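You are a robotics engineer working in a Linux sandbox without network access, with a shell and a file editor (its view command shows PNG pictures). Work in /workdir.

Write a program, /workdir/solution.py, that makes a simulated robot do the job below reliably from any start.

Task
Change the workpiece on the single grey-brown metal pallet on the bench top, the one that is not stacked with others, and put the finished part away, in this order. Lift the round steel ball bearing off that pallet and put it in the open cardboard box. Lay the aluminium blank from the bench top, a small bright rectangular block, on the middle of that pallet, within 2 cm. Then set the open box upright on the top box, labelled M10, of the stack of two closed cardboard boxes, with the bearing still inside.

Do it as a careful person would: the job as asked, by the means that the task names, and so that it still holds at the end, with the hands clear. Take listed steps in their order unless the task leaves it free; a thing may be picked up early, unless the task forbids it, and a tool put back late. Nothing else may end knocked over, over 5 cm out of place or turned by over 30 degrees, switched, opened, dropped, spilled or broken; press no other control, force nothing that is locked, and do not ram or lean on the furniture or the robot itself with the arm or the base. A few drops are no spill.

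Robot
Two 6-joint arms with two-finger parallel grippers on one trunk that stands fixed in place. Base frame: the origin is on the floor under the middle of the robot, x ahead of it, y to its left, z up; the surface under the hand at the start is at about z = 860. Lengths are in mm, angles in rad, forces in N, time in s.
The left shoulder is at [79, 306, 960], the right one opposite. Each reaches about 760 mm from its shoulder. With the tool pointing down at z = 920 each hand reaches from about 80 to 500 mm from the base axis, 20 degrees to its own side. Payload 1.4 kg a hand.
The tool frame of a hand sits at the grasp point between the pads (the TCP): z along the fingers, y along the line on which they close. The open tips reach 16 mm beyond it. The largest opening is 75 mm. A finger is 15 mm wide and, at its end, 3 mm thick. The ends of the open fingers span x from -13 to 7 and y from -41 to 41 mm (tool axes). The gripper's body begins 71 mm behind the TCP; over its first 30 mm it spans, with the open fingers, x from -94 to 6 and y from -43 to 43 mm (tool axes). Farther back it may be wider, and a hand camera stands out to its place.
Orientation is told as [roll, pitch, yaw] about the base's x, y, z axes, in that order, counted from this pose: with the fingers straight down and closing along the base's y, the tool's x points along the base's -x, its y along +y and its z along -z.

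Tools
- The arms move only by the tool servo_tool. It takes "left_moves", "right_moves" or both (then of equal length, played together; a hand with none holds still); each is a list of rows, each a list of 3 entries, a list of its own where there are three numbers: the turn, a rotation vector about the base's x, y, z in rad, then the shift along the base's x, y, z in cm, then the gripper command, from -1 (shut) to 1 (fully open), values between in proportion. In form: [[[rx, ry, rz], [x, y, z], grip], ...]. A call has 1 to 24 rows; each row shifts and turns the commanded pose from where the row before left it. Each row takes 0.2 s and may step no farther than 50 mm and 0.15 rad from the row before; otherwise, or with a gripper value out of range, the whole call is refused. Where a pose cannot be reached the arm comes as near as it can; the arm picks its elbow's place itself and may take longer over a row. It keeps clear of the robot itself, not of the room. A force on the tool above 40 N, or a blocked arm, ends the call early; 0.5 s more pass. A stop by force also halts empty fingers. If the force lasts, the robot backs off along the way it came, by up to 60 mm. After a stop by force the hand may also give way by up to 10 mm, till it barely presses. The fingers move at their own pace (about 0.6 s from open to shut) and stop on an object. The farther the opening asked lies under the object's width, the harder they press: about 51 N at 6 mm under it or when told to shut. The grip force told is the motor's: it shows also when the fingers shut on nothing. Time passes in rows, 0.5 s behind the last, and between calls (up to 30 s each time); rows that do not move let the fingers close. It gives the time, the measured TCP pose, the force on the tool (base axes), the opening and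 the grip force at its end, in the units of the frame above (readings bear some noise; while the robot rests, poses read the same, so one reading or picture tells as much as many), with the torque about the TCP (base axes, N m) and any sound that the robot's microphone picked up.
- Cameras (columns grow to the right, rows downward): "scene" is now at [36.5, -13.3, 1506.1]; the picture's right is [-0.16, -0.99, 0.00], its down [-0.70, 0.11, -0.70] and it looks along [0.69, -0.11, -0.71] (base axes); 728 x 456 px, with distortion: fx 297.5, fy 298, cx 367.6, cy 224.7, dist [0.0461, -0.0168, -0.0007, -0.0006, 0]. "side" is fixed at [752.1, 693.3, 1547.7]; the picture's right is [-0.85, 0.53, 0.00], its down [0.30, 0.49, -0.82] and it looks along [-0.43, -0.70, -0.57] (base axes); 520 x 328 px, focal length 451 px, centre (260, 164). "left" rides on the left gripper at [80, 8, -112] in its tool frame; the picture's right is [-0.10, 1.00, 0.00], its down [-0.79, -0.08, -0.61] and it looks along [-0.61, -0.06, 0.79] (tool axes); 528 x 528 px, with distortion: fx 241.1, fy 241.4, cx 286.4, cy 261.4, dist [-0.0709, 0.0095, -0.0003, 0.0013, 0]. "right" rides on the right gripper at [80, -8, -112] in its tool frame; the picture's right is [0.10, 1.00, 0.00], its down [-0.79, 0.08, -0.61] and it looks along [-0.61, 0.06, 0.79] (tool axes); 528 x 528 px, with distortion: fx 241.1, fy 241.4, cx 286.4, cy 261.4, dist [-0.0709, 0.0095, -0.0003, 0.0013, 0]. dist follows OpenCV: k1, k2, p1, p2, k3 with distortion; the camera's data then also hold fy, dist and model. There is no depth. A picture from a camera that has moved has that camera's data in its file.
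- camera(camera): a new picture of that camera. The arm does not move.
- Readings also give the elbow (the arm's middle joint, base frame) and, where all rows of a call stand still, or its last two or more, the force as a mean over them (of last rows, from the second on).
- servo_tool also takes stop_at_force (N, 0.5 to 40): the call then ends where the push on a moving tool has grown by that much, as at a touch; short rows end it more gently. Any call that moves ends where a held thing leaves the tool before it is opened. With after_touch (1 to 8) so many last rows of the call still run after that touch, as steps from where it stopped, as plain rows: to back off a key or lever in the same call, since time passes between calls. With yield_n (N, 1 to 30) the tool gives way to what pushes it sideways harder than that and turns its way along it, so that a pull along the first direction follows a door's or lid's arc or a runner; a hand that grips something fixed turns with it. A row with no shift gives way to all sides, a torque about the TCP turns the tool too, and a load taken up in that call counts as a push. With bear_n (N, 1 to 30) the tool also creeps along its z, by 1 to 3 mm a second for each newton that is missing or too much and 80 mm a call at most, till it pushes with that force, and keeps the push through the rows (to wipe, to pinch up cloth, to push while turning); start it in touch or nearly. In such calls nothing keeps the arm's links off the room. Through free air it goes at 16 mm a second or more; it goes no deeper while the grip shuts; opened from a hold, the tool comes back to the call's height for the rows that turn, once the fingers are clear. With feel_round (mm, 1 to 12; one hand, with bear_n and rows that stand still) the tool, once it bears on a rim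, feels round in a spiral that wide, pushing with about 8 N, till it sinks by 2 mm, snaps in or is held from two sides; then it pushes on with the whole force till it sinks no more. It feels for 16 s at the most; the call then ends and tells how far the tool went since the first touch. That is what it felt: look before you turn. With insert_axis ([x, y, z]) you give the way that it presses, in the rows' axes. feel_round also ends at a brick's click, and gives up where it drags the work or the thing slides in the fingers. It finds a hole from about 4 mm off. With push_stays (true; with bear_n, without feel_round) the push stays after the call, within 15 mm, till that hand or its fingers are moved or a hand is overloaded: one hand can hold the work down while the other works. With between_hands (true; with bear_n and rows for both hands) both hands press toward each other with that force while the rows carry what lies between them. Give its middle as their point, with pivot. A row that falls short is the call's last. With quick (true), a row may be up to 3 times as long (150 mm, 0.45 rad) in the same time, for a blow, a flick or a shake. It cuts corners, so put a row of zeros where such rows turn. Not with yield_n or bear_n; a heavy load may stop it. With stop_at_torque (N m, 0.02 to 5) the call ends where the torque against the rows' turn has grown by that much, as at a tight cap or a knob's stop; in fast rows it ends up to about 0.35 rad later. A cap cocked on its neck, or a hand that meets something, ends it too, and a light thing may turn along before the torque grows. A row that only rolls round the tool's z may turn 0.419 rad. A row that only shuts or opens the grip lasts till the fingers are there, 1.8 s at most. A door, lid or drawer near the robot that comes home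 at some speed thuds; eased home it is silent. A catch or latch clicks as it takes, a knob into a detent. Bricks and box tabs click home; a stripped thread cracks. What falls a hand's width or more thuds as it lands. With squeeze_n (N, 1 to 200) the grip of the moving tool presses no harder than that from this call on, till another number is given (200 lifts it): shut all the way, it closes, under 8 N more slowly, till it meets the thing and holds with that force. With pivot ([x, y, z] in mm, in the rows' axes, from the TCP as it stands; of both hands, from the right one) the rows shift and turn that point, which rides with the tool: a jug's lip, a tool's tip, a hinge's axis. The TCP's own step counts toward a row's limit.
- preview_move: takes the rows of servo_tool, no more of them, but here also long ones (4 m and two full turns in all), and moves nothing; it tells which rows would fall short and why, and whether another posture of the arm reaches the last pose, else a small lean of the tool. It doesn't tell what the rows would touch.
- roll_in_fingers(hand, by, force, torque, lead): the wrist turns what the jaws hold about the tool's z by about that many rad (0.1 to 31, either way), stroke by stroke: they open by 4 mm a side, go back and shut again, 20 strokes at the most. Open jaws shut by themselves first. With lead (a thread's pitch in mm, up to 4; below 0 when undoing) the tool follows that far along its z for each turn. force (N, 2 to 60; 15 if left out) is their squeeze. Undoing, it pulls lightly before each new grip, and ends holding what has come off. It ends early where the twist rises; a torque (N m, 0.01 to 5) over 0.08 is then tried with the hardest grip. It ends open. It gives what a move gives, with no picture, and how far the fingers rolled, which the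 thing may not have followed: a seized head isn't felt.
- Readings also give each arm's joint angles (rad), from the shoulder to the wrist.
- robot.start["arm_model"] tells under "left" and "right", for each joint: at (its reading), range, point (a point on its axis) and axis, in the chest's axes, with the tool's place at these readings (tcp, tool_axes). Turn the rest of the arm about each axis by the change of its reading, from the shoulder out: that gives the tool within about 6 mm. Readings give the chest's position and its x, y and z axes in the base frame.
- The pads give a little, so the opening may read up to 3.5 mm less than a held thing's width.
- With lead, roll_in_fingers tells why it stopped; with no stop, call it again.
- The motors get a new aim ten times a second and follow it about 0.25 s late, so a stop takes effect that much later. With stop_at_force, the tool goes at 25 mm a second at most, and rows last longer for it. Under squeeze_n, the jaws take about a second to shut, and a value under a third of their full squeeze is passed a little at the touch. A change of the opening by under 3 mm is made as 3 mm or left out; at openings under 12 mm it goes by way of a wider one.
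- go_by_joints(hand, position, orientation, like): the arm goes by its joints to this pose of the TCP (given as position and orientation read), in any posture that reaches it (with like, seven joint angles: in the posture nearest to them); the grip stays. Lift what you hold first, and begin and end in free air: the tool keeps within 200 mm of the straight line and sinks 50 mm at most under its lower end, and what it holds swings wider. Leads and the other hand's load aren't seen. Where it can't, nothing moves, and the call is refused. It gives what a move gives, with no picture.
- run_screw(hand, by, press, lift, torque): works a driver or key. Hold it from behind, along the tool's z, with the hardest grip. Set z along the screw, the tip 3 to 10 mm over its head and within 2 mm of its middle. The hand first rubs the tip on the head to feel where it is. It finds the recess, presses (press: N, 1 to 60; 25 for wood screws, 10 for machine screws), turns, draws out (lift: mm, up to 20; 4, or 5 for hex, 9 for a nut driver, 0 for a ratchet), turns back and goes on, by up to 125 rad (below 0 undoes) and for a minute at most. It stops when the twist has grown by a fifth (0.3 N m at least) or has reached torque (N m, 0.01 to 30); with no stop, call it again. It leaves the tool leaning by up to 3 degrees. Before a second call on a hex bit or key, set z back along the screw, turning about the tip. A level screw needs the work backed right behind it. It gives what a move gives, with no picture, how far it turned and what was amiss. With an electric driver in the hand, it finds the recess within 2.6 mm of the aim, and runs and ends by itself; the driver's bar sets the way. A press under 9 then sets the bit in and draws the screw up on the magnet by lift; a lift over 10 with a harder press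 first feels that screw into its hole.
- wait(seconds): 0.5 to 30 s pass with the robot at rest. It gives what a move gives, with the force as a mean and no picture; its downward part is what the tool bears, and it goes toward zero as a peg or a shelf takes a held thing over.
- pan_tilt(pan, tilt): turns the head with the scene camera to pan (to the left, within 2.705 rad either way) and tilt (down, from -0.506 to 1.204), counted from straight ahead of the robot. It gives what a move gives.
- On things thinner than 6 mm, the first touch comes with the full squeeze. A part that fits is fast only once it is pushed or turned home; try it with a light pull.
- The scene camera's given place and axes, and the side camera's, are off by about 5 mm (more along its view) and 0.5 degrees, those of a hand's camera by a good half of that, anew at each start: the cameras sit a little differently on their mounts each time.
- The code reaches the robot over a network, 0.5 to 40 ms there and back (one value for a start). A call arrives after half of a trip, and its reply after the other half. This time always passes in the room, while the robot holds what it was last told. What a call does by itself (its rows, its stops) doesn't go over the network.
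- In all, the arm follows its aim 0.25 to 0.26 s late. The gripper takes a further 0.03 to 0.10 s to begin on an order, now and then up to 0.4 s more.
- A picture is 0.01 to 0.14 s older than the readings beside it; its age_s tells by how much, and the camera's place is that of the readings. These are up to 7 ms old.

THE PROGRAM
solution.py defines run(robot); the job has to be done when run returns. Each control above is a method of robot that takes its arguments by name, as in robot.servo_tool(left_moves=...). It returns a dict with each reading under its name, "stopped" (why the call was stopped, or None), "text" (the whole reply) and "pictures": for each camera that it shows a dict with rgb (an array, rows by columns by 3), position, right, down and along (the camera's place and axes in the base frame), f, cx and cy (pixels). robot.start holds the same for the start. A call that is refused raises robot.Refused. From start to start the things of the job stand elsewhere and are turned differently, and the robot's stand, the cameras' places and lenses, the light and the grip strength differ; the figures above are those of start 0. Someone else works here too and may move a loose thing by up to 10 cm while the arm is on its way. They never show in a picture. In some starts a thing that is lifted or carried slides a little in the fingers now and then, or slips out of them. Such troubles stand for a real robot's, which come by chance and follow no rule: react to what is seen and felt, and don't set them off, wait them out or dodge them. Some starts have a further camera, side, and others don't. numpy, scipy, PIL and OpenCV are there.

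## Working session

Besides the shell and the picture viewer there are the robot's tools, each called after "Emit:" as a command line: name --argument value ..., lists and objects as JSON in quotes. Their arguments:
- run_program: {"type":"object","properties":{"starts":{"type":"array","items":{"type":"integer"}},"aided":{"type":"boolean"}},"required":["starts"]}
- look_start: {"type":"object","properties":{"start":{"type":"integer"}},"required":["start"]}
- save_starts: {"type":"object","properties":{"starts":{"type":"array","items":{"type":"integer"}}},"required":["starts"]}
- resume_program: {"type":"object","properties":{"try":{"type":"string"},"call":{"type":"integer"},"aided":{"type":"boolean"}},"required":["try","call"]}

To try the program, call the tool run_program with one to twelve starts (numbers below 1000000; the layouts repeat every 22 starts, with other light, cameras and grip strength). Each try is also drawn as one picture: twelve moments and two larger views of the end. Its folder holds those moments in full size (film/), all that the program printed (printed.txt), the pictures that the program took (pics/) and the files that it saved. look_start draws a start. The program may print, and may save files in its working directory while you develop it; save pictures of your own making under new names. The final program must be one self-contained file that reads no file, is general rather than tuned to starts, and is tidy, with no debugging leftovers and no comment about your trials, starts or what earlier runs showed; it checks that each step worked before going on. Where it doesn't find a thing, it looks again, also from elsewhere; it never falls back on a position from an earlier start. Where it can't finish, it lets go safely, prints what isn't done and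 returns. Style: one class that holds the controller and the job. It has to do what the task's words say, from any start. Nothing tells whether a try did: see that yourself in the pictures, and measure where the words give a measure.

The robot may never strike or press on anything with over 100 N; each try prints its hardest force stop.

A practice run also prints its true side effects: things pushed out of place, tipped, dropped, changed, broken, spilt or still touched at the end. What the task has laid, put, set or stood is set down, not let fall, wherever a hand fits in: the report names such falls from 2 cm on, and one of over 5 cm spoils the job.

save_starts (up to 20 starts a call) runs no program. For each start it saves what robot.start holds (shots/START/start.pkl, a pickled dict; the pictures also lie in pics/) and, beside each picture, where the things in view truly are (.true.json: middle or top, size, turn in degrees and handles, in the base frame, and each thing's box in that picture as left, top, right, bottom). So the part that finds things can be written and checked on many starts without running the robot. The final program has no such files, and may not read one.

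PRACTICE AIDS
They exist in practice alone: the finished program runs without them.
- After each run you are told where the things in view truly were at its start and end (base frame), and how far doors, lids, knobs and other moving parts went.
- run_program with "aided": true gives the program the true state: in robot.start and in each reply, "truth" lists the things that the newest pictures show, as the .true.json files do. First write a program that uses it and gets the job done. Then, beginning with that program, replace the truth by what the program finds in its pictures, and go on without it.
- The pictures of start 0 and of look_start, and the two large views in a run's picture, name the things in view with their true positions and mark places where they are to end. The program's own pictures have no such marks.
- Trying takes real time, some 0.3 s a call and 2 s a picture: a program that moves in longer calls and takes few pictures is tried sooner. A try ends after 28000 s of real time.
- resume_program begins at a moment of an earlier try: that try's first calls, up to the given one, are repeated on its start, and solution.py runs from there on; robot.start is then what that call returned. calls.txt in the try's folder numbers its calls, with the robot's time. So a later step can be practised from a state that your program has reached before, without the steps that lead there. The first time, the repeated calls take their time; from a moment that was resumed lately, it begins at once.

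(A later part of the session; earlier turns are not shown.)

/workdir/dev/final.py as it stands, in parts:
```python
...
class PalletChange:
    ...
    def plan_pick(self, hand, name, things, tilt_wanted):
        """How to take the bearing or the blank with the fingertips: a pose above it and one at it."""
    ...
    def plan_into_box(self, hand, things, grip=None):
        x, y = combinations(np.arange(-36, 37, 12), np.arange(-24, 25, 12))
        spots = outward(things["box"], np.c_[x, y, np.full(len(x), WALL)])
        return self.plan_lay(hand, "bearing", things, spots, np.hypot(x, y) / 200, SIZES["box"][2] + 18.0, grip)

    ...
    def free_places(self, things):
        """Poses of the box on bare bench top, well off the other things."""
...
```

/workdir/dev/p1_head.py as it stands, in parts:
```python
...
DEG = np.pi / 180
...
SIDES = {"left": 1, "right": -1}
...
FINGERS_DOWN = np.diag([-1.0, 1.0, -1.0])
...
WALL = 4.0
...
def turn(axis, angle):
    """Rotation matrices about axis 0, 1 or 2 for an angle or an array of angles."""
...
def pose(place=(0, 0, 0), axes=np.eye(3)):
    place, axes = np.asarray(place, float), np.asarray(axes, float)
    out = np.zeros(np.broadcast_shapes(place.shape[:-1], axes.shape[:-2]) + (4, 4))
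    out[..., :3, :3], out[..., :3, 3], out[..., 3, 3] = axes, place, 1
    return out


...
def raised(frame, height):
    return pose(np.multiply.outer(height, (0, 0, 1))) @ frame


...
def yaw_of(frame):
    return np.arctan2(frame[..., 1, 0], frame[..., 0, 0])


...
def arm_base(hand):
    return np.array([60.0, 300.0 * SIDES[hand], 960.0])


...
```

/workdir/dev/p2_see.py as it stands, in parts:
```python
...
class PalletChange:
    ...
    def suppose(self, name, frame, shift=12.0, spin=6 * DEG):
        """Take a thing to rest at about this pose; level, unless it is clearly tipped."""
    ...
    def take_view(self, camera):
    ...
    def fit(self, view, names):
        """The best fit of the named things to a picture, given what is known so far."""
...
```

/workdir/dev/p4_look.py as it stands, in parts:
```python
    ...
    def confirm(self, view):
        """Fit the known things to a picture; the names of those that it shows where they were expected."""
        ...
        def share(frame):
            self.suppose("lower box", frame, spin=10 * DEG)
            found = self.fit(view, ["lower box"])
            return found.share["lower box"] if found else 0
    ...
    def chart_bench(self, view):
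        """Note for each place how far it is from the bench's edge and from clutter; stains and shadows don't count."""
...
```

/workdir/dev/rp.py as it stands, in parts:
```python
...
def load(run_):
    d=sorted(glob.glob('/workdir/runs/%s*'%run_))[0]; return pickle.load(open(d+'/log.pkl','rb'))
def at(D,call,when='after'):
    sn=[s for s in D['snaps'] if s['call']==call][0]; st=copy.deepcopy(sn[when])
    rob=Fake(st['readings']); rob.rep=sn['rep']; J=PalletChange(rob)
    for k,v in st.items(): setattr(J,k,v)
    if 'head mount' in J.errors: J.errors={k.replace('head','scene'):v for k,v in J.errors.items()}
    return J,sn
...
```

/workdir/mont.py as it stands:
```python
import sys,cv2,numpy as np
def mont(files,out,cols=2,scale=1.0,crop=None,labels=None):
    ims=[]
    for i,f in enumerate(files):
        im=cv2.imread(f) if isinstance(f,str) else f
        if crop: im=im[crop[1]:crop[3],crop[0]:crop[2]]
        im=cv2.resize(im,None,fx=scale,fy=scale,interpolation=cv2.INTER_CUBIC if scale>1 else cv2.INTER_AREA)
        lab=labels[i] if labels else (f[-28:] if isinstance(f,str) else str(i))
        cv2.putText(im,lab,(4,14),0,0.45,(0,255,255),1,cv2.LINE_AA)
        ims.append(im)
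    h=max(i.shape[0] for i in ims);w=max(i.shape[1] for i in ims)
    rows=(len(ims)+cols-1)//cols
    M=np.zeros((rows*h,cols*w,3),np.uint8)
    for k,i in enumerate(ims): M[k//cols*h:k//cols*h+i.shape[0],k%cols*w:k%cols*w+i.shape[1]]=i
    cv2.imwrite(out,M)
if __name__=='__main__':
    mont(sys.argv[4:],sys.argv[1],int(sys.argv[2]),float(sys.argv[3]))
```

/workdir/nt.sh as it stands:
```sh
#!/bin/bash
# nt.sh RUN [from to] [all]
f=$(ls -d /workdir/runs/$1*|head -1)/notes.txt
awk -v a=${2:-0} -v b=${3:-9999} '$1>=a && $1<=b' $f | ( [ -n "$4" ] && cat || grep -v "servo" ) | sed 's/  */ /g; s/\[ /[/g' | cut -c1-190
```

View /workdir/v/a.png

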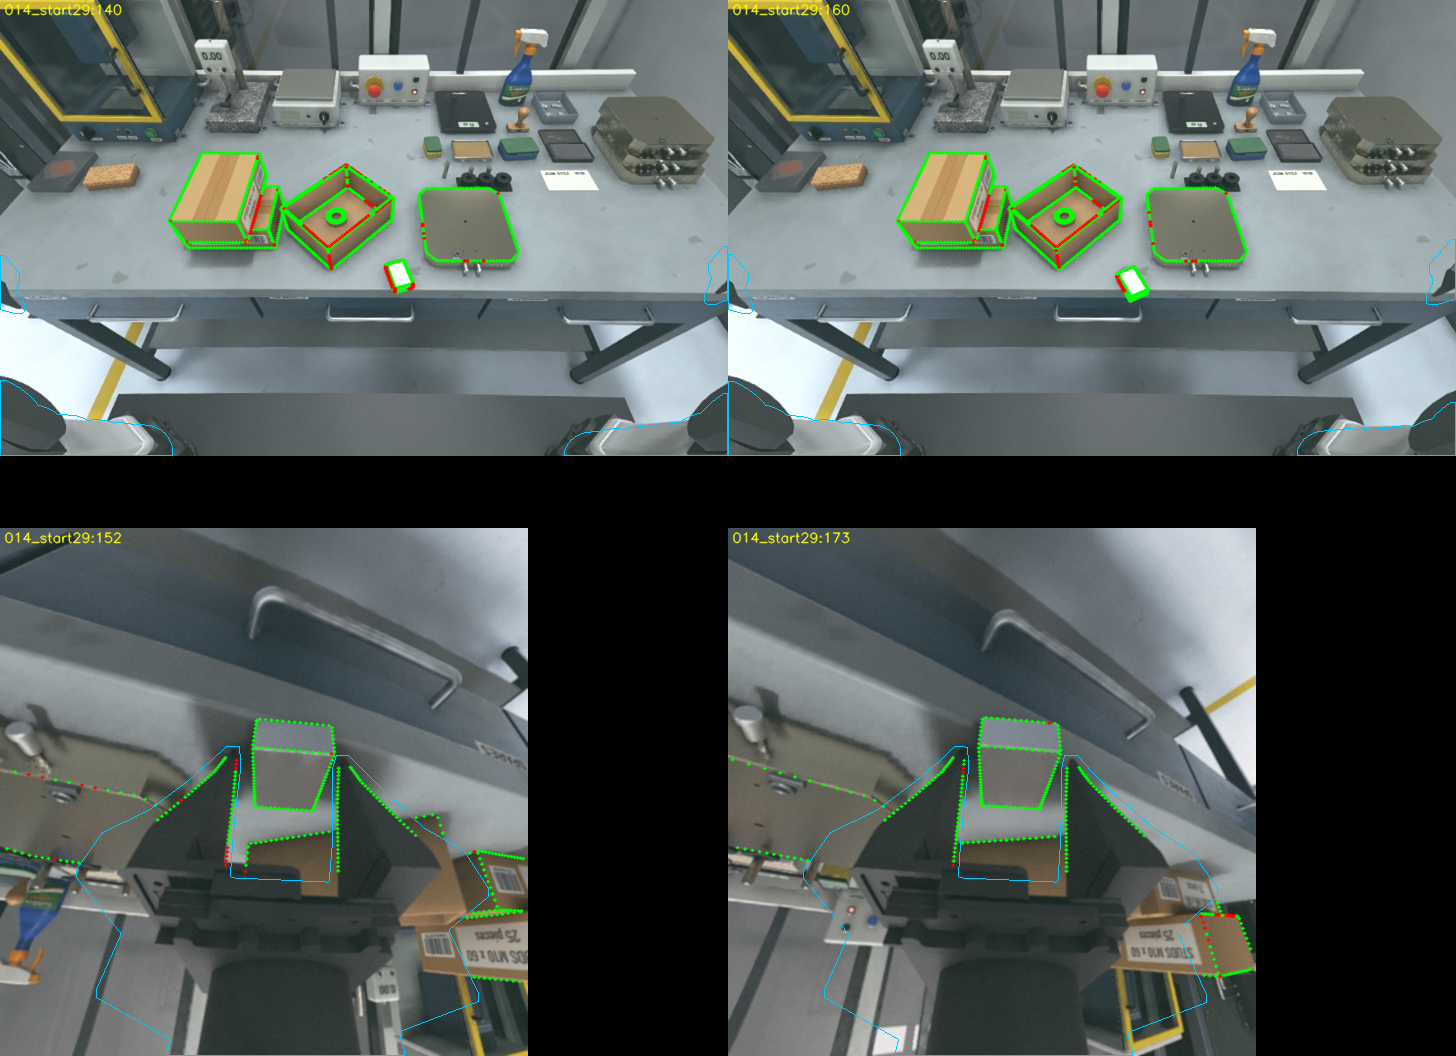

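```bash
cd /workdir; cat > dev/t_slip.py <<'EOF'
import sys,glob,pickle
sys.argv=sys.argv[:1]
exec(open('/workdir/dev/rp.py').read().split("if __name__")[0])
NAMES = {'packing box': 'box', 'pallet': 'pallet', 'ball bearing': 'bearing', 'aluminium blank': 'blank'}
for d in sorted(glob.glob('/workdir/runs/0*')):
    try: D=pickle.load(open(d+'/log.pkl','rb'))
    except Exception: continue
    if not isinstance(D,dict) or 'snaps' not in D: continue
    for i,(name,k,rep) in enumerate(D['log']):
        if rep.get('stopped') and 'left the tool' in rep['stopped']:
            call=i+1
            bef=[s for s in D['snaps'] if s['call']<call][-1]; aft=[s for s in D['snaps'] if s['call']>call]
            held=bef['after']['held']['right']; nm=held.name if held else (bef['wanted'] or ['?'])[0]
            def tr(s):
                return [t for t in s['rep'].get('truth') or [] if NAMES.get(t['name'])==nm]
            a=tr(bef); b=next((tr(s) for s in aft if tr(s)),None)
            ori=rep['right_orientation']; R=Rotation.from_euler('xyz',ori).as_matrix()@FINGERS_DOWN
            ahead=np.cross(R[:,1],(0,0,1))
            p=np.array(rep['right_position'])
            if a and b:
                dv=np.array(b[0]['centre'])-a[0]['centre']
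                print(d[-14:],call,nm,'lifted' if not held else 'carried','from',np.round(a[0]['centre']),'tcp',p.round(),'moved',dv.round(),'along %.0f side %.0f'%(dv@ahead,dv@R[:,1]),'tilt %.0f'%b[0].get('tilt',0),'tooltilt %.0f'%(np.arccos(-R[2,2])/DEG))
            else: print(d[-14:],call,nm,'lost',a and np.round(a[0]['centre']),p.round())
EOF
python dev/t_slip.py; python dev/rp.py 2 1.0 014_start22:6,8,11,146
```

```text
uns/007_start0 58 blank lifted from [365. -88. 870.] tcp [342. -89. 937.] moved [-13.  -2.   0.] along -13 side -3 tilt 0 tooltilt 22
uns/008_start1 104 blank carried from [382.  56. 942.] tcp [422.  -2. 994.] moved [  3. -31. -72.] along -18 side -27 tilt 0 tooltilt 28
uns/008_start1 127 blank carried from [372.  32. 932.] tcp [ 516. -217.  976.] moved [ 146. -244.  -30.] along 99 side -268 tilt 0 tooltilt 27
ns/008_start13 65 bearing carried from [ 554. -271.  969.] tcp [ 561. -218.  991.] moved [  2.  34. -70.] along 4 side 37 tilt 0 tooltilt 29
uns/009_start8 57 bearing lifted from [ 520. -220.  899.] tcp [ 500. -222.  966.] moved [-18.  -1.   0.] along -18 side 2 tilt 0 tooltilt 31
uns/009_start8 76 bearing lifted from [ 502. -221.  899.] tcp [ 479. -223.  954.] moved [-17.  -1.   0.] along -17 side 2 tilt 0 tooltilt 30
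uns/009_start8 94 bearing lifted from [ 485. -222.  899.] tcp [ 463. -227.  954.] moved [-16.  -3.   0.] along -16 side 0 tilt 0 tooltilt 31
s/011_start153 29 blank lifted from [ 436. -121.  870.] tcp [ 433. -122.  917.] moved [-2. -1.  0.] along 0 side -2 tilt 0 tooltilt 23
s/011_start167 86 bearing carried from [ 545. -331.  965.] tcp [ 553. -217.  996.] moved [ 13.  72. -66.] along 21 side 73 tilt 0 tooltilt 36
ns/012_start17 120 bearing lifted from [ 459. -243.  899.] tcp [ 453. -244.  966.] moved [-10.   1.   0.] along -10 side 3 tilt 0 tooltilt 25
uns/012_start2 89 blank lifted from [390. -43. 870.] tcp [387. -57. 931.] moved [  7. -19.   0.] along -7 side -19 tilt 0 tooltilt 22
uns/012_start5 28 bearing carried from [ 469. -321.  967.] tcp [ 469. -321.  985.] moved [  0.  -1. -68.] along -0 side -4 tilt 0 tooltilt 33
uns/012_start5 49 bearing carried from [ 467. -322.  967.] tcp [ 487. -280. 1002.] moved [ 12.  15. -68.] along 13 side 11 tilt 0 tooltilt 36
uns/012_start5 78 bearing carried from [ 422. -381.  967.] tcp [ 462. -322. 1005.] moved [ 24.  26. -68.] along 23 side 24 tilt 0 tooltilt 36
uns/012_start5 102 bearing lifted from [ 446. -355.  899.] tcp [ 448. -355.  987.] moved [-3.  5.  0.] along -4 side 4 tilt 0 tooltilt 33
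ns/013_start22 22 bearing lifted from [ 470. -320.  899.] tcp [ 468. -320.  986.] moved [ -2. -10.   0.] along -2 side -10 tilt 0 tooltilt 33
ns/013_start23 83 bearing lifted from [ 520. -220.  899.] tcp [ 510. -221.  953.] moved [-9. -3.  0.] along -9 side -1 tilt 0 tooltilt 32
ns/014_start23 105 blank carried from [391.  69. 939.] tcp [386.  72. 960.] moved [ 19.  -2. -69.] along 10 side -18 tilt 0 tooltilt 39
ns/014_start24 71 bearing lifted from [ 554. -284.  899.] tcp [ 547. -284.  946.] moved [-12.   1.   0.] along -12 side 1 tilt 0 tooltilt 25
ns/014_start24 127 bearing lifted from [ 546. -164.  899.] tcp [ 540. -171.  962.] moved [-7.  3.  0.] along -6 side 5 tilt 180 tooltilt 25
ns/014_start25 56 bearing lifted from [ 520. -270.  899.] tcp [ 516. -271.  962.] moved [-7.  0.  0.] along -7 side -0 tilt 0 tooltilt 26
ns/014_start25 151 blank lifted from [406. -45. 870.] tcp [401. -48. 935.] moved [-6. -4.  0.] along -7 side -2 tilt 0 tooltilt 25
ns/014_start25 177 blank carried from [ 417. -438.  926.] tcp [ 415. -438.  903.] moved [ 15.  -6. -56.] along 16 side -3 tilt 0 tooltilt 31
ns/014_start25 223 bearing lifted from [ 536. -116.  867.] tcp [ 532. -127.  930.] moved [-8. -3.  0.] along -4 side 7 tilt 0 tooltilt 41
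ns/014_start26 209 bearing lifted from [ 585. -130.  867.] tcp [ 580. -149.  918.] moved [-20. -21.  72.] along -24 side 16 tilt 164 tooltilt 48
ns/014_start26 226 bearing lost [] [ 572. -148.  914.]
ns/014_start29 154 blank lifted from [387. -60. 870.] tcp [381. -59. 940.] moved [-17. -10.   0.] along -19 side -4 tilt 0 tooltilt 20
ns/014_start29 175 blank lifted from [370. -70. 870.] tcp [365. -68. 940.] moved [ 143. -121. -860.] along 60 side -172 tilt 0 tooltilt 19
```

View /workdir/v/a.png

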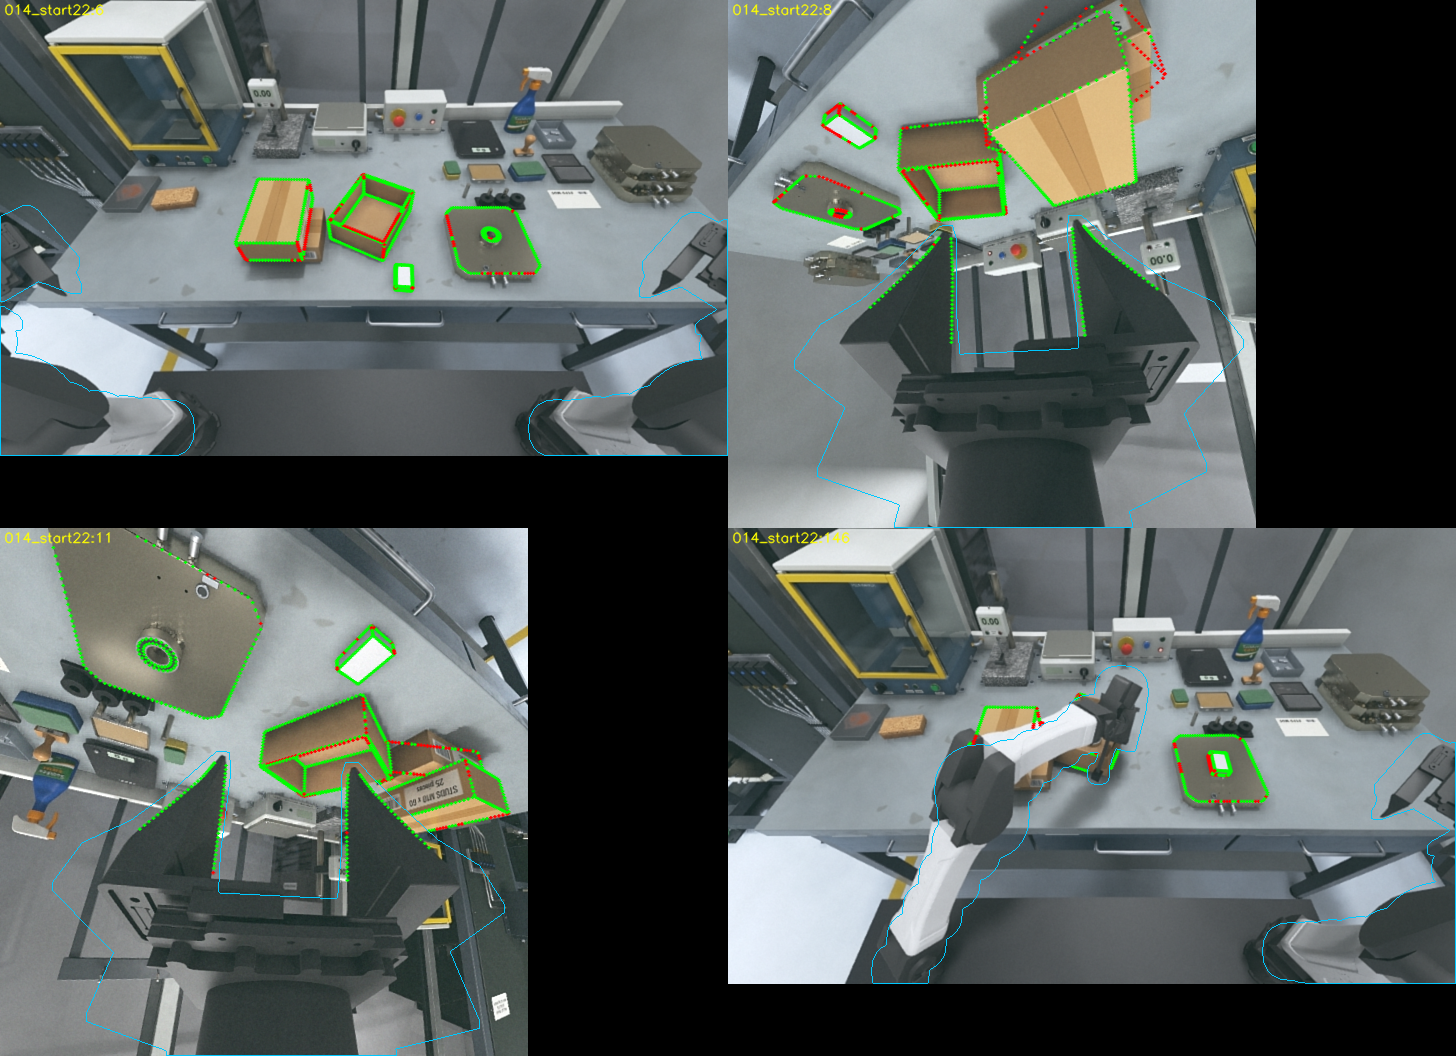

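```bash
cd /workdir; ./nt.sh 014_start22 650 700 | cut -c1-150; echo; ./nt.sh 014_start27 | cut -c1-170 | sed -n 8,50p
```

```text
650 840.8 RELEASE left
654 849.6 WORK
656 850.6 look scene ('top box', 'box', 'pallet', 'blank', 'bearing') MISS ['bearing'] | top 0.78/420 box 0.75/689 pal 0.77/274 bla 0.71/119 low 0.48/
658 852.8 look scene ('bearing',) | top 0.76/532 box 0.74/737 pal 0.77/248 bla 0.72/108 ; bea 0.92/79 ; top 0.77/532 box 0.74/742 pal 0.78/248 bla 0.7
658 852.8 MOVE_BOX top box
661 860.0 look left ('box',) | fin 0.82/410 box 0.88/1797 pal 0.94/297 bla 0.84/132 bea 0.90/251 | box[-1 -5 0] 0.8s
666 863.9 look left ('box',) | fin 0.89/411 box 0.91/1675 pal 0.94/303 bla 0.81/169 bea 0.91/173 | box[-1 -5 0] 0.1s
669 865.5 look left ('box',) | fin 0.91/411 box 0.91/1703 pal 0.94/306 bla 0.80/166 bea 0.89/216 | box[-1 -5 0] 0.1s
672 868.3 look left ('box',) | fin 0.91/102 box 0.99/441 pal 0.89/265 bla 0.97/40 | box[-1 -5 0] 0.6s
672 868.3 GRASP left box 4.0
677 872.5 look left () | fin 0.44/46 box 0.99/415 ; fin 0.44/46 box 1.00/415 ; fin 0.45/46 box 0.99/415 pal 0.92/273 bla 0.74/44 | box[-3 -5 0] 1.3s
678 872.5 look scene ('top box',) | box 0.81/88 ; box 0.89/82 ; top 0.79/183 box 0.82/88 pal 0.76/249 bla 0.72/108 low 0.20/24 ; top 0.79/183 box 0.82
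678 872.5 SETBACK there is no free way for the box
678 872.5 PUT_BACK left
679 872.5 look left () | fin 0.45/46 box 1.00/413 ; fin 0.45/51 box 1.00/413 ; fin 0.46/46 box 1.00/446 pal 0.90/273 bla 0.75/44 | box[-2 -5 0] 0.9s
680 872.5 look scene () | box 0.86/83 ; box 0.90/79 ; top 0.81/179 box 0.84/84 pal 0.79/249 bla 0.72/108 low 0.42/25 ; top 0.81/179 box 0.84/84 pal 0.
680 872.5 SETBACK there is no free way for the box
687 881.6 RELEASE left

 12 49.9 PICK bearing
 15 55.9 look right ('bearing',) | fin 0.94/422 box 0.88/620 pal 0.93/635 bea 0.95/304 | bea[0 -7 0] 0.5s
 18 58.5 look right ('bearing',) | fin 0.89/422 box 0.90/568 pal 0.94/585 bea 0.13/305 ; fin 0.89/422 box 0.90/568 pal 0.95/578 ; fin 0.89/422 bea 0.93/574 ; fin 0.89/422
 18 58.5 SETBACK the bearing isn't where it was
 21 66.5 WORK
 23 67.5 look scene ('top box', 'box', 'pallet', 'blank', 'bearing') | top 0.80/472 box 0.79/810 pal 0.90/311 bla 0.82/147 bea 0.97/105 low 0.94/266 | 0.3s
 23 67.5 PICK bearing
 27 74.6 look right ('bearing',) | fin 0.89/422 box 0.85/686 pal 0.92/726 bla 0.80/218 bea 0.96/300 | bea[0 -7 0] 0.9s
 32 78.8 look right ('bearing',) | fin 0.88/422 box 0.89/516 pal 0.92/717 bla 0.79/102 bea 0.95/300 | bea[1 -7 0] 0.2s
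 35 80.8 look right ('bearing',) | fin 0.93/421 box 0.77/334 pal 0.93/708 bea 0.94/297 | bea[2 -7 0] 0.2s
 35 80.8 GRASP right bearing 52
 39 85.1 look right () | fin 0.86/403 bea 0.83/290 ; fin 0.86/411 bea 0.95/288 ; fin 0.86/411 box 0.87/769 pal 0.90/654 bla 0.77/220 bea 0.95/288 | bea[5 -6 -1] tilt 3/1 
 39 85.1 LAY box
 43 94.5 SETBACK own fault
 43 94.5 RELEASE right
 47 103.2 WORK
 49 104.2 look scene ('top box', 'box', 'pallet', 'blank', 'bearing') | top 0.80/472 box 0.80/811 pal 0.91/311 bla 0.81/147 low 0.94/266 ; bea 0.94/74 ; top 0.81/472 box 
 49 104.2 PICK blank
 52 111.8 look right ('blank',) | fin 0.91/418 box 0.85/514 pal 0.90/200 bla 0.89/346 | bla[-1 -6 0] 0.8s
 54 113.3 look right ('blank',) | fin 0.88/418 box 0.84/543 pal 0.88/199 bla 0.91/344 | bla[-1 -6 0] 0.2s
 57 115.4 look right ('blank',) | fin 0.93/419 box 0.94/399 pal 0.86/210 bla 0.94/376 | bla[-1 -6 0] 0.2s
 59 116.7 look right ('blank',) | fin 0.91/419 box 0.82/288 pal 0.63/199 bla 0.94/401 | bla[0 -6 0] 0.2s
 59 116.7 GRASP right blank 40
 63 121.1 look right () | fin 0.85/358 bla 0.97/274 ; fin 0.85/358 bla 0.96/274 ; fin 0.85/359 box 0.84/512 pal 0.88/71 bla 0.97/274 | bla[-1 -6 0] 0.9s
 63 121.1 LAY pallet
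 65 127.0 look right ('pallet',) | fin 0.82/359 bla 0.98/257 ; fin 0.82/355 bla 0.98/257 ; fin 0.82/359 box 0.90/594 pal 0.95/613 bla 0.98/257 | bla[-1 -5 1] tilt 3/3 pal
 70 131.1 look right ('pallet',) | fin 0.82/358 bla 0.96/275 ; fin 0.82/362 bla 0.96/281 ; fin 0.82/358 box 0.91/534 pal 0.96/562 bla 0.96/275 | bla[-1 -5 2] pal[0 -6 0] 
 70 131.1 SET_DOWN right 892.313909801157
 77 137.3 RELEASE right
 81 140.1 look right ('blank',) | fin 0.85/422 box 0.91/494 pal 0.95/623 bla 0.96/372 | bla[1 -5 0] 0.8s
 82 145.8 WORK
 84 146.9 look scene ('top box', 'box', 'pallet', 'blank', 'bearing') | top 0.81/472 box 0.81/811 pal 0.91/311 bla 0.84/135 low 0.94/266 bea 0.94/74 | 0.3s
 84 146.9 MOVE_BOX top box
 88 154.1 look left ('box',) | fin 0.88/389 box 0.88/1688 pal 0.88/246 bla 0.86/140 bea 0.92/202 | box[-1 -5 1] 0.7s
 91 156.2 look left ('box',) | fin 0.87/389 box 0.88/1693 pal 0.86/265 bla 0.86/144 bea 0.93/207 | box[-2 -5 1] 0.1s
 96 160.3 look left ('box',) | fin 0.86/210 box 0.94/967 pal 0.85/186 bla 0.81/78 | box[-2 -6 1] 0.2s
101 163.5 look left ('box',) | fin 0.89/367 box 0.89/1235 pal 0.82/207 bla 0.79/99 | box[-2 -6 1] 0.2s
104 165.4 look left ('box',) | fin 0.89/326 box 0.93/1076 pal 0.82/196 bla 0.76/84 | box[-1 -6 1] 0.1s
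104 165.4 GRASP left box 4.0
108 168.6 look left () | fin 0.67/229 box 0.58/1106 ; fin 0.67/283 box 0.90/1475 ; fin 0.66/286 box 0.71/1527 pal 0.83/233 bla 0.84/180 | box[-3 -4 1] 1.4s
109 168.6 look scene ('top box',) | box 0.81/202 ; box 0.84/197 ; top 0.81/132 box 0.81/202 pal 0.90/311 bla 0.81/135 low 0.95/107 | box[-2 -4 1] top[-2 -3 0] 0.2s
112 173.9 look left () | fin 0.70/277 box 0.47/1434 ; fin 0.73/367 box 0.64/1654 ; fin 0.73/370 box 0.80/1803 pal 0.93/176 bla 0.83/106 | box[-1 -4 2] tilt 2/1 1.6s
113 173.9 look scene ('top box',) | box 0.81/429 ; box 0.81/425 ; top 0.82/118 box 0.80/429 pal 0.90/311 bla 0.83/135 low 0.96/129 | box[-1 -3 3] tilt 2/1 top[-1 -2 0] 0.
```

```bash
cd /workdir; ./nt.sh 014_start26 | grep -v "look.*|.*fin" | cut -c1-150 | sed -n 1,90p; echo;  ./nt.sh 014_start25 | grep -v "look" | cut -c1-150 | sed -n 1,70p
```

```text
 0 0.0 FAULT drop:bedge18
 4 15.8 WORK
 6 16.9 look scene ('top box', 'box', 'pallet', 'blank', 'bearing') | 10 fits ; top 0.77/414 box 0.79/736 pal 0.80/262 bla 0.75/126 bea 0.97/82 | 7.4s
 6 16.9 GAUGE left
 9 40.0 GAUGE right
 12 51.9 MOVE_BOX bench
 15 60.3 SETBACK the box isn't where it was
 16 69.2 WORK
 18 70.2 look scene ('top box', 'box', 'pallet', 'blank', 'bearing') | top 0.77/413 box 0.80/741 pal 0.80/263 bla 0.77/126 bea 0.97/82 low 0.92/242 | 
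 18 70.2 MOVE_BOX bench
 31 86.4 GRASP left box 4.0
 36 89.5 look scene () | box 0.83/469 ; box 0.84/468 ; top 0.88/150 box 0.83/466 pal 0.77/257 bla 0.75/126 bea 0.97/82 low 0.83/35 | box[-1 -2 1] 0.2s
 39 93.2 look scene () | box 0.80/441 ; box 0.80/440 ; top 0.86/175 box 0.80/441 pal 0.79/263 bla 0.74/126 bea 0.97/82 | box[-2 -1 2] 0.2s
 39 93.2 SET_DOWN left 860.0
 49 102.4 RELEASE left
 54 112.1 WORK
 56 113.2 look scene ('top box', 'box', 'pallet', 'blank', 'bearing') | top 0.76/414 box 0.77/781 pal 0.79/263 bla 0.76/126 bea 0.95/82 low 0.91/242 |
 56 113.2 PICK bearing
 65 124.6 GRASP right bearing 52
 69 128.9 LAY box
 73 136.3 SETBACK own fault
 73 136.3 RELEASE right
 77 144.9 WORK
 79 145.9 look scene ('top box', 'box', 'pallet', 'blank', 'bearing') MISS ['bearing'] | top 0.76/414 box 0.77/783 pal 0.80/264 bla 0.75/126 low 0.93/
 81 148.3 look scene ('bearing',) MISS ['bearing'] | top 0.84/516 box 0.79/832 pal 0.82/244 bla 0.77/134 low 0.90/292 | 0.9s
 83 150.7 look scene ('bearing',) MISS ['bearing'] | top 0.76/374 box 0.76/848 pal 0.81/338 bla 0.77/143 low 0.91/228 | 1.0s
 88 207.5 MOVE_BOX bench
 98 221.3 GRASP left box 4.0
103 224.2 look scene () | box 0.75/371 ; box 0.79/368 ; top 0.92/140 box 0.75/371 pal 0.82/338 bla 0.78/143 bea 0.47/15 ; top 0.93/140 box 0.75/371 pa
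107 228.2 look scene () | box 0.87/192 ; box 0.88/194 ; top 0.90/157 box 0.87/192 pal 0.84/339 bla 0.77/143 bea 0.45/67 ; top 0.90/157 box 0.87/192 pa
107 228.2 SET_DOWN left 860.0
114 235.9 RELEASE left
118 244.9 WORK
120 246.1 look scene ('top box', 'box', 'pallet', 'blank') | top 0.79/413 box 0.79/791 pal 0.85/265 bla 0.76/126 low 0.91/241 bea 0.41/61 ; top 0.79/4
120 246.1 TOPPLE
130 267.6 WORK
132 268.6 look scene ('top box', 'box', 'pallet', 'blank', 'bearing') | top 0.79/413 box 0.78/791 pal 0.84/265 bla 0.75/126 low 0.92/241 ; bea 0.97/46
132 268.6 MOVE_BOX bench
141 309.7 GRASP left box 4.0
146 312.9 look scene () | box 0.82/198 ; box 0.84/203 ; top 0.94/149 box 0.82/197 pal 0.85/265 bla 0.73/126 low 0.81/28 bea 0.95/39 | box[2 -1 1] 0.3s
151 317.3 look scene () | box 0.80/348 ; box 0.83/344 ; top 0.88/115 box 0.80/348 pal 0.86/265 bla 0.72/126 low 0.96/29 bea 0.92/71 | box[3 0 1] 0.3s
151 317.3 SET_DOWN left 860.0
161 326.4 RELEASE left
166 335.7 WORK
168 336.7 look scene ('top box', 'box', 'pallet', 'blank', 'bearing') | top 0.80/413 box 0.78/800 pal 0.88/265 bla 0.75/126 low 0.93/241 bea 0.96/78 |
168 336.7 PICK bearing
179 352.5 SETBACK the right hand doesn't see the bearing
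182 379.2 WORK
184 380.3 look scene ('top box', 'box', 'pallet', 'blank', 'bearing') | top 0.81/413 box 0.78/801 pal 0.84/265 bla 0.75/126 low 0.93/241 bea 0.96/78 |
184 380.3 GAUGE right
188 393.6 PICK bearing
207 413.9 GRASP right bearing 52
209 417.7 SETBACK the right hand was stopped: stopped in row 6 (right hand): the held thing left the tool; the commanded pose is now the measured one
209 417.7 RELEASE right
213 426.1 WORK
215 427.2 look scene ('top box', 'box', 'pallet', 'blank', 'bearing') | top 0.81/412 box 0.78/801 pal 0.85/265 bla 0.74/126 low 0.93/241 ; bea 0.96/79
215 427.2 PICK bearing
224 442.4 GRASP right bearing 52
226 445.9 SETBACK the right hand was stopped: stopped in row 6 (right hand): the held thing left the tool; the commanded pose is now the measured one
226 445.9 RELEASE right
231 456.3 WORK
233 457.4 look scene ('top box', 'box', 'pallet', 'blank', 'bearing') | top 0.80/412 box 0.79/803 pal 0.87/265 bla 0.74/126 low 0.93/241 ; bea 0.97/80
233 457.4 PICK bearing
244 474.2 GRASP right bearing 52
248 479.2 LAY box
251 486.5 SET_DOWN right 864.7415766961085
259 495.0 RELEASE right
264 505.1 WORK
266 506.1 look scene ('top box', 'box', 'pallet', 'blank', 'bearing') | top 0.81/412 box 0.79/800 pal 0.84/266 bla 0.75/126 low 0.93/241 bea 0.96/80 |
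266 506.1 PICK blank
277 518.6 GRASP right blank 60
281 523.0 LAY pallet
289 538.2 SET_DOWN right 892.8344657088513
296 544.2 RELEASE right
301 552.9 WORK
303 553.9 look scene ('top box', 'box', 'pallet', 'blank', 'bearing') | top 0.80/412 box 0.78/800 pal 0.85/265 bla 0.85/120 low 0.93/241 bea 0.96/80 |
303 553.9 MOVE_BOX top box
318 569.4 GRASP left box 4.0
325 574.4 look scene ('top box',) | box 0.78/387 ; box 0.79/383 ; top 0.93/116 box 0.78/387 pal 0.84/265 bla 0.84/121 low 0.98/38 | box[2 -1 2] top[4 
329 579.0 look scene ('top box',) | box 0.78/452 ; box 0.79/454 ; top 0.78/198 box 0.78/452 pal 0.87/265 bla 0.85/121 low 0.94/203 | box[3 -1 1] top[5
333 586.0 look scene ('top box',) | box 0.81/282 ; box 0.80/286 ; top 0.75/258 box 0.80/286 pal 0.86/266 bla 0.85/121 low 0.87/241 | box[6 0 0] top[6 
333 586.0 SET_DOWN left 999.995185054533
342 594.9 RELEASE left
347 604.0 WORK
349 605.1 look scene ('top box', 'box', 'pallet', 'blank', 'bearing') | top 0.75/227 box 0.77/870 pal 0.85/265 bla 0.85/121 low 0.87/246 bea 0.97/89 |

 0 0.0 FAULT drop:bedge14
 4 15.7 WORK
 6 16.7 GAUGE left
 9 39.6 GAUGE right
 12 52.7 MOVE_BOX bench
 21 68.9 GRASP left box 4.0
 30 76.0 SET_DOWN left 860.0
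 37 83.2 RELEASE left
 41 92.9 WORK
 43 93.9 PICK bearing
 54 106.6 GRASP right bearing 52
 56 110.4 SETBACK the right hand was stopped: stopped in row 6 (right hand): the held thing left the tool; the commanded pose is now the measured one
 56 110.4 RELEASE right
 60 118.9 WORK
 62 119.9 PICK bearing
 72 132.6 GRASP right bearing 52
 76 136.8 LAY box
 80 144.7 SETBACK own fault
 80 144.7 RELEASE right
 84 153.0 WORK
 97 244.8 MOVE_BOX bench
105 282.4 GRASP left box 4.0
113 288.2 SET_DOWN left 860.0
120 294.8 RELEASE left
126 308.1 WORK
128 309.3 TOPPLE
138 330.0 WORK
140 331.0 PICK blank
149 373.4 GRASP right blank 60
151 377.2 SETBACK the right hand was stopped: stopped in row 6 (right hand): the held thing left the tool; the commanded pose is now the measured one
151 377.2 RELEASE right
155 385.8 WORK
157 386.8 PICK blank
165 428.1 GRASP right blank 60
169 432.7 LAY bench
175 441.9 SET_DOWN right 860.0
177 445.0 OFF 11 [-2.9 2.8 -10.1] margin 0.73
177 445.0 SETBACK the right hand was stopped: stopped in row 1 (right hand): the held thing left the tool; the commanded pose is now the measured one
177 445.0 RELEASE right
180 452.6 WORK
182 453.6 MOVE_BOX bench
190 472.1 GRASP left box 4.0
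201 483.9 SET_DOWN left 860.0
205 487.9 RELEASE left
209 496.3 WORK
211 497.3 PICK bearing
221 509.4 GRASP right bearing 52
223 513.0 SETBACK the right hand was stopped: stopped in row 6 (right hand): the held thing left the tool; the commanded pose is now the measured one
223 513.0 RELEASE right
227 521.3 WORK
229 522.3 PICK bearing
244 539.8 GRASP right bearing 52
248 544.2 LAY box
251 551.1 SET_DOWN right 864.8566669366782
258 558.2 RELEASE right
263 568.2 WORK
265 569.2 PICK blank
280 583.8 GRASP right blank 40
284 587.8 LAY pallet
291 601.2 SET_DOWN right 892.2438567826939
297 606.3 RELEASE right
302 615.4 WORK
304 616.4 MOVE_BOX top box
317 632.4 GRASP left box 4.0
329 644.1 SET_DOWN left 1000.0333985999887
337 651.5 RELEASE left
342 661.3 WORK
```

```bash
cd /workdir; cat > dev/t_repick.py <<'EOF'
import sys
sys.argv=sys.argv[:1]
exec(open('/workdir/dev/rp.py').read().split("if __name__")[0])
D=load('014_start27'); J,sn=at(D,49); J.chart_bench(J.take_view('scene'))
print(np.linalg.inv(J.things['box'])@J.things['bearing'])
t=time.time(); p=J.plan_into_box('right',J.things); print(p.ease,p.tilt/DEG,time.time()-t)
t=time.time(); p=J.plan_pick('right','bearing',J.things,p.tilt); print(p.ease,time.time()-t)
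for hand in SIDES:
  print(hand)
  for y in range(45,-46,-15):
    row=[]
    for x in range(-66,67,22):
        th=dict(J.things); th['bearing']=J.things['box']@pose((x,y,WALL))
        row.append(J.plan_pick(hand,'bearing',th,25*DEG).ease)
    print(y,np.round(row,2))
EOF
python dev/t_repick.py
```

```text
[[ -0.51   0.86  -0.   -36.45]
 [ -0.86  -0.51  -0.    18.95]
 [ -0.     0.     1.     3.99]
 [  0.     0.     0.     1.  ]]
1.0 32.0 0.08989429473876953
-1.0 0.19779586791992188
left
45 [-1. -1. -1. -1. -1. -1. -1.]
30 [-1. -1. -1. -1. -1. -1. -1.]
15 [-1. -1. -1. -1. -1. -1. -1.]
0 [-1. -1. -1. -1. -1. -1. -1.]
-15 [-1. -1. -1. -1. -1. -1. -1.]
-30 [-1. -1. -1. -1. -1. -1. -1.]
-45 [-1. -1. -1. -1. -1. -1. -1.]
right
45 [ 0.02 -1.   -1.    0.05 -1.   -1.   -1.  ]
30 [ 0.02 -1.   -1.    0.56 -1.   -1.    0.01]
15 [ 0.02 -1.    0.05  0.91  0.05 -1.    0.01]
0 [-1.   -1.    0.37  1.    0.43 -1.   -1.  ]
-15 [-1.   -1.    0.47  0.88  0.43 -1.   -1.  ]
-30 [-1.   -1.    0.06  0.33  0.05 -1.   -1.  ]
-45 [-1. -1. -1. -1. -1. -1. -1.]
```

```bash
cd /workdir; cat > dev/t_low2.py <<'EOF'
import sys
sys.argv=sys.argv[:1]
exec(open('/workdir/dev/rp.py').read().split("if __name__")[0])
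def err(J,sn):
    t=[t for t in sn['rep'].get('truth') or [] if t['name']=='stud box' and t['centre'][2]<930]
    F=J.things['lower box']; T=J.things['top box']
    return np.r_[(F-T)[:2,3], ((yaw_of(F)-yaw_of(T))/DEG)%180-90].round(0)
def variant(J,view,shift,step,key):
    def val(frame):
        J.suppose('lower box',frame,shift,8*DEG); f=J.fit(view,['lower box'])
        return (f.merit if key=='merit' else f.share['lower box']) if f else -99
    under=raised(J.things['top box'],-70)
    fr=under@pose((0,0,0),turn(2,(np.arange(0,180,step)+7)*DEG))
    v=[val(f) for f in fr]
    J.suppose('lower box',fr[np.argmax(v)],shift,8*DEG); J.confirm(view)
    return np.round(v,1)
for d in sorted(glob.glob('/workdir/runs/01[0-4]*')):
    D=load(d.split('/')[-1]+'') if 0 else pickle.load(open(d+'/log.pkl','rb'))
    out=[]
    J,sn=at(D,D['snaps'][2]['call']); out.append(err(J,sn) if 'lower box' in J.things else None)
    J,sn=at(D,D['snaps'][0]['call'])
    if 'top box' not in J.things: continue
    view=J.take_view('scene'); t=time.time(); v=variant(J,view,4.0,20,'merit'); out.append(err(J,sn)); s=np.sort(v)[::-1]
    print(d[-12:],*out,v,'%.1fs'%(time.time()-t),flush=True)
EOF
timeout 550 python dev/t_low2.py
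```

```text
010_start112 [-1. -0.  0.] [-1. -1.  0.] [ 5.6  4.   2.5  5.7 29.9 27.6  2.3  6.9  7.3] 1.4s
010_start113 [ 0.  0. -0.] [ 3.  2. -1.] [11.2  2.5  2.8 15.1 23.8 21.4  2.4  5.7  5.8] 1.4s
010_start114 [-2. -0.  0.] [-1. -1.  0.] [ 6.   2.7  3.   3.9 24.5 22.4  3.4  7.6  6.3] 1.1s
010_start115 [ 0. -0.  0.] [ 1.  0. -0.] [ 5.6  5.3  1.7  0.7 20.7 18.7  1.   5.7  5.4] 1.1s
010_start116 [  2.  -2. -30.] [-1. -1.  1.] [ 8.3  2.9  3.6 15.7 26.5 24.4  1.9  6.7  6.5] 1.3s
010_start117 [-1. -0.  0.] [-1. -0.  0.] [ 6.4  3.2  2.4 11.2 29.  26.8  2.   7.6  7.8] 1.5s
010_start119 [-1. -0. -0.] [-0. -0.  0.] [ 7.1  3.5  1.9 13.6 24.5 22.4  2.4  2.8  6. ] 1.2s
010_start120 [-1. -0.  0.] [ 2. -1. -1.] [ 4.3  4.7  3.5  3.  22.5 20.7  2.7  6.3  5.2] 1.1s
010_start122 [ 3. -3. -3.] [-1. -0. -0.] [ 3.4  3.1  0.9  1.9 20.6 18.   1.4  3.2  4.8] 1.1s
010_start127 [-1. -1.  0.] [-2. -1.  1.] [ 4.6  3.5  3.6  7.3 23.5 21.4  2.5  5.3  6.9] 1.1s
010_start128 [-1. -1.  0.] [-2. -1.  1.] [ 7.1  3.2  3.2 14.8 25.7 23.7  1.3  5.8  4.9] 1.2s
010_start130 [-1. -1.  0.] [-2. -1.  1.] [ 5.6  4.6  2.3  1.8 21.6 19.6  2.6  5.5  4.3] 1.0s
011_start132 [ 0. -0. -0.] [ 3.  0. -1.] [ 5.9  3.8  2.4  2.5 18.3 15.9  4.3  4.9  5.2] 1.1s
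011_start133 [-0.  0. -0.] [ 1.  1. -1.] [ 6.2  3.2  0.9 18.8 25.3 22.8  2.3  5.1  6.2] 1.4s
011_start140 [18. -7. 24.] [-1. -1.  1.] [ 4.6  3.   2.8  3.3 24.7 22.7  2.3  6.2  6.6] 1.2s
011_start143 [-2. -0.  0.] [-1. -1.  0.] [ 6.8  3.1  3.3  3.8 24.  21.7  1.8  4.9  5.3] 1.1s
011_start145 [-2. -1.  0.] [-2. -2.  1.] [ 5.1  3.   3.2  2.8 20.8 18.8  1.5  5.   4.9] 1.0s
011_start146 [-1. -0. -0.] [-1. -1.  0.] [ 7.   1.8  2.2  1.8 20.8 18.6  0.9  4.7  6.1] 1.0s
011_start147 [-1. -0.  0.] [-1. -1.  0.] [ 5.7  3.   3.   3.7 24.3 22.2  1.7  6.1  5.8] 1.1s
011_start148 [-2. -0.  0.] [-2. -1.  0.] [ 4.6  1.1  3.9 11.4 25.6 23.5  1.9  6.2  5.1] 1.4s
011_start151 [ -2.  -3. -30.] [ 2.  0. -1.] [ 6.8  4.2  2.7 22.9 26.7 24.1  1.5  6.4  8.3] 1.5s
011_start153 [-1. -0. -0.] [ 3.  1. -1.] [ 7.1  3.4  3.2 19.4 22.9 20.6  1.8  4.4  6.7] 1.3s
011_start167 [-1. -0.  0.] [-1. -1.  0.] [ 8.9  4.4  2.6  4.7 28.1 26.   3.2  7.1  7.2] 1.3s
011_start169 [7. 5. 6.] [-2. -1.  1.] [ 7.8  2.8  4.3  6.5 25.6 23.6  2.   5.5  7.8] 1.3s
/012_start10 [-1. -0.  0.] [-1. -0.  0.] [ 4.5  3.4  3.4  8.6 27.1 24.7  3.   7.6  8.6] 1.2s
/012_start12 [-1. -0.  0.] [-1. -1.  0.] [ 6.8  2.5  0.1 10.7 23.8 21.7  0.8  2.6  4.2] 1.2s
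/012_start17 [20. -0. 31.] [-1. -1.  0.] [ 5.   3.6  2.   3.5 24.4 22.6  3.1  6.7  6.4] 1.1s
s/012_start2 [-3. -5. 31.] [ 4.  2. -3.] [ 5.   4.1  2.8  2.1 16.4 13.8  1.9  5.4  6.1] 0.9s
s/012_start3 [-0.  0. -0.] [ 2.  1. -1.] [ 6.6  3.1  2.5  2.6 19.4 17.2  2.3  5.1  6.5] 1.0s
s/012_start5 [ -2.  -3. -30.] [2. 0. 0.] [ 5.7  2.2  0.6 18.2 24.7 22.6  0.1  5.   5.6] 1.3s
s/012_start7 [6. 1. 4.] [-1. -0.  0.] [ 4.1  2.8  0.9  3.9 26.6 24.8  1.7  6.   7.1] 1.2s
s/012_start9 [-1.  3. 31.] [ 0. -0. -0.] [ 6.8  2.4  0.7 15.  26.  23.9  1.1  2.6  5.5] 1.1s
/013_start22 [ 1. -0. -0.] [ 3.  0. -1.] [ 5.7  2.6  2.   0.4 18.6 16.6  3.   5.3  5.2] 0.9s
/013_start23 [-1. -0.  0.] [-1. -1.  0.] [ 7.2  4.4  4.2  5.7 29.7 27.6  3.3  7.2  9.9] 1.2s
/013_start24 [20. 18. 15.] [ 0. -1. -2.] [ 3.4  3.2  1.6  3.  19.9 19.3  1.3  3.9  5.3] 0.9s
/013_start25 [-1. -0.  0.] [-1. -1.  0.] [ 5.6  4.9  3.3  5.2 29.9 27.8  3.7  6.4  7.5] 1.4s
/013_start26 [-1. -0.  0.] [-0. -0. -0.] [ 7.   3.8  3.   2.3 22.8 20.8  3.6  6.2  5.6] 0.9s
/013_start28 [ 1. -4. 30.] [-1. -1.  1.] [ 3.7  3.6  1.7  1.1 18.4 17.9  2.6  6.6  5. ] 0.9s
/013_start29 [-1. -0.  0.] [-1. -0.  0.] [ 3.6  3.1  0.9  4.9 25.4 23.3  2.5  5.9  5.7] 1.1s
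/013_start30 [-1. -1.  0.] [-1. -1.  0.] [ 4.9  3.9  2.   5.7 26.4 24.3  2.1  5.4  5.9] 1.1s
/013_start31 [ 0.  0. -0.] [ 3.  1. -1.] [ 3.1  3.2  2.6  0.9 21.5 19.2  1.   4.6  4.4] 1.1s
/013_start32 [-1. -1.  0.] [-3. -1.  1.] [ 3.6  3.5  2.2  3.2 15.2 19.8  3.2  5.   4.2] 1.0s
/013_start33 [-1. -0. -0.] [-1. -1.  0.] [ 4.7  3.6  1.5  6.8 28.9 26.8  1.3  6.5  5.9] 1.2s
/013_start34 [-2. -2. 30.] [ 2.  0. -1.] [ 2.4  3.4  1.1  0.9 17.8 15.7  1.8  2.7  2.3] 1.0s
/014_start22 [20. -9. 25.] [ 3.  0. -1.] [ 5.7  2.7  1.9  1.  18.7 16.2  2.6  5.5  5.1] 1.0s
/014_start23 [-1. -0.  0.] [-1. -1.  0.] [ 5.5  4.6  6.1  6.  29.6 27.4  3.5  7.1  9.3] 1.3s
/014_start24 [-2. -0.  0.] [ 0. -0. -2.] [ 3.2  3.3  2.4  2.8 21.4 18.2  1.7  3.4  5.3] 1.0s
/014_start25 [ -3.   2. -30.] [-1. -1.  0.] [ 7.3  4.7  2.  17.5 30.3 28.1  4.   7.7  8.1] 1.4s
/014_start26 [-1. -0.  0.] [-0. -0.  0.] [ 2.3  3.4  3.4  2.4 22.4 20.3  3.1  5.7  5.1] 1.0s
/014_start27 [-0. -0.  0.] [ 1.  0. -0.] [ 5.3  3.   2.5 21.6 25.8 23.5  1.   4.5  6.2] 1.1s
/014_start28 [ 1. -4. 30.] [-2. -1.  1.] [ 4.5  3.5  1.7  1.3 18.  18.3  2.8  6.1  4.8] 0.9s
/014_start29 [-1. -0.  0.] [-1. -1.  0.] [ 6.1  3.2  1.2  5.5 25.5 23.4  1.8  4.7  5.4] 1.1s
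/014_start30 [-1. -1.  0.] [-2. -1.  0.] [ 6.2  4.   2.5 13.2 26.4 24.3  3.3  7.4  7.2] 1.0s
/014_start31 [ 0.  0. -0.] [ 3.  1. -1.] [ 2.7  3.2  2.3  0.9 21.4 19.   1.6  5.3  4. ] 1.0s
/014_start32 [-1. -1.  0.] [-2. -1.  1.] [ 2.6  3.5  2.8  3.1 22.6 20.3  3.4  4.7  5.9] 0.9s
/014_start34 [-2. -2. 30.] [ 3.  0. -1.] [ 3.9  2.9  0.4  0.9 18.2 15.9  1.6  2.3  2.5] 0.9s
```

```bash
cd /workdir/dev; cat ed.py; cat build.sh fault.sh; cat > t_repick2.py <<'EOF'
import sys
sys.argv=sys.argv[:1]
exec(open('/workdir/dev/rp.py').read().split("if __name__")[0])
for run,call in (('014_start27',49),('014_start29',140)):
  D=load(run); J,sn=at(D,call); J.chart_bench(J.take_view('scene'))
  places=J.free_places(J.things); print(len(places))
  d=np.linalg.norm(places[:,:2,3]-arm_base('right')[:2],axis=1); o=np.argsort(d)
  P=[places[k]@pose(axes=turn(2,a)) for k in o[:len(o)//2:max(1,len(o)//24)] for a in (0,np.pi)]
  print(len(P),d[o[0]])
  for y in (45,30,15,0):
    row=[]
    for x in (0,22,44,66):
        row.append(max(J.plan_pick('right','bearing',{**J.things,'box':p,'bearing':p@pose((x,y,WALL))},25*DEG).ease for p in P))
    print(y,np.round(row,2),flush=True)
EOF
timeout 500 python t_repick2.py
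```

```text
def sub(f,a,b,n=1):
    s=open(f).read(); assert s.count(a)==n,(f,a,s.count(a)); open(f,'w').write(s.replace(a,b))
def cut(f,a,b,new):
    s=open(f).read(); i=s.index(a); j=s.index(b,i) if b else len(s); open(f,'w').write(s[:i]+new+s[j:])
#!/bin/bash
cd /workdir/dev
cat p1_head.py p2_see.py p3_plan.py p4_look.py p5_job.py > final.py
if [ "$1" = final ]; then cp final.py ../solution.py; else cat final.py dev_tail.py > ../solution.py; fi
python -c "import ast;ast.parse(open('../solution.py').read())" && wc -l ../solution.py
#!/bin/bash
# fault.sh layout=kind:rule ...
cd /workdir/dev; ./build.sh; cat dev_fault.py >> ../solution.py
python - "$@" >> ../solution.py <<'P'
import sys; sys.path.insert(0,'/workdir'); from lib0 import truth
F={}
for a in sys.argv[1:]:
    s,f=a.split('='); c=[t for t in truth(int(s)) if t['name']=='packing box'][0]['centre']; F[(int(c[0]),int(c[1]))]=f
print('FAULTS =',F)
P
tail -1 ../solution.py
2694
26 447.0212522912082
45 [ 0.44 -1.   -1.    0.04]
30 [ 1.    0.18 -1.    0.04]
15 [ 1.    0.63 -1.    0.04]
0 [ 1.    0.36 -1.    0.04]
1654
26 549.3887512499687
45 [-1.   -1.   -1.    0.04]
30 [ 0.35  0.21 -1.    0.04]
15 [ 1.    0.63 -1.    0.04]
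0 [ 1.    0.41 -1.    0.04]
```

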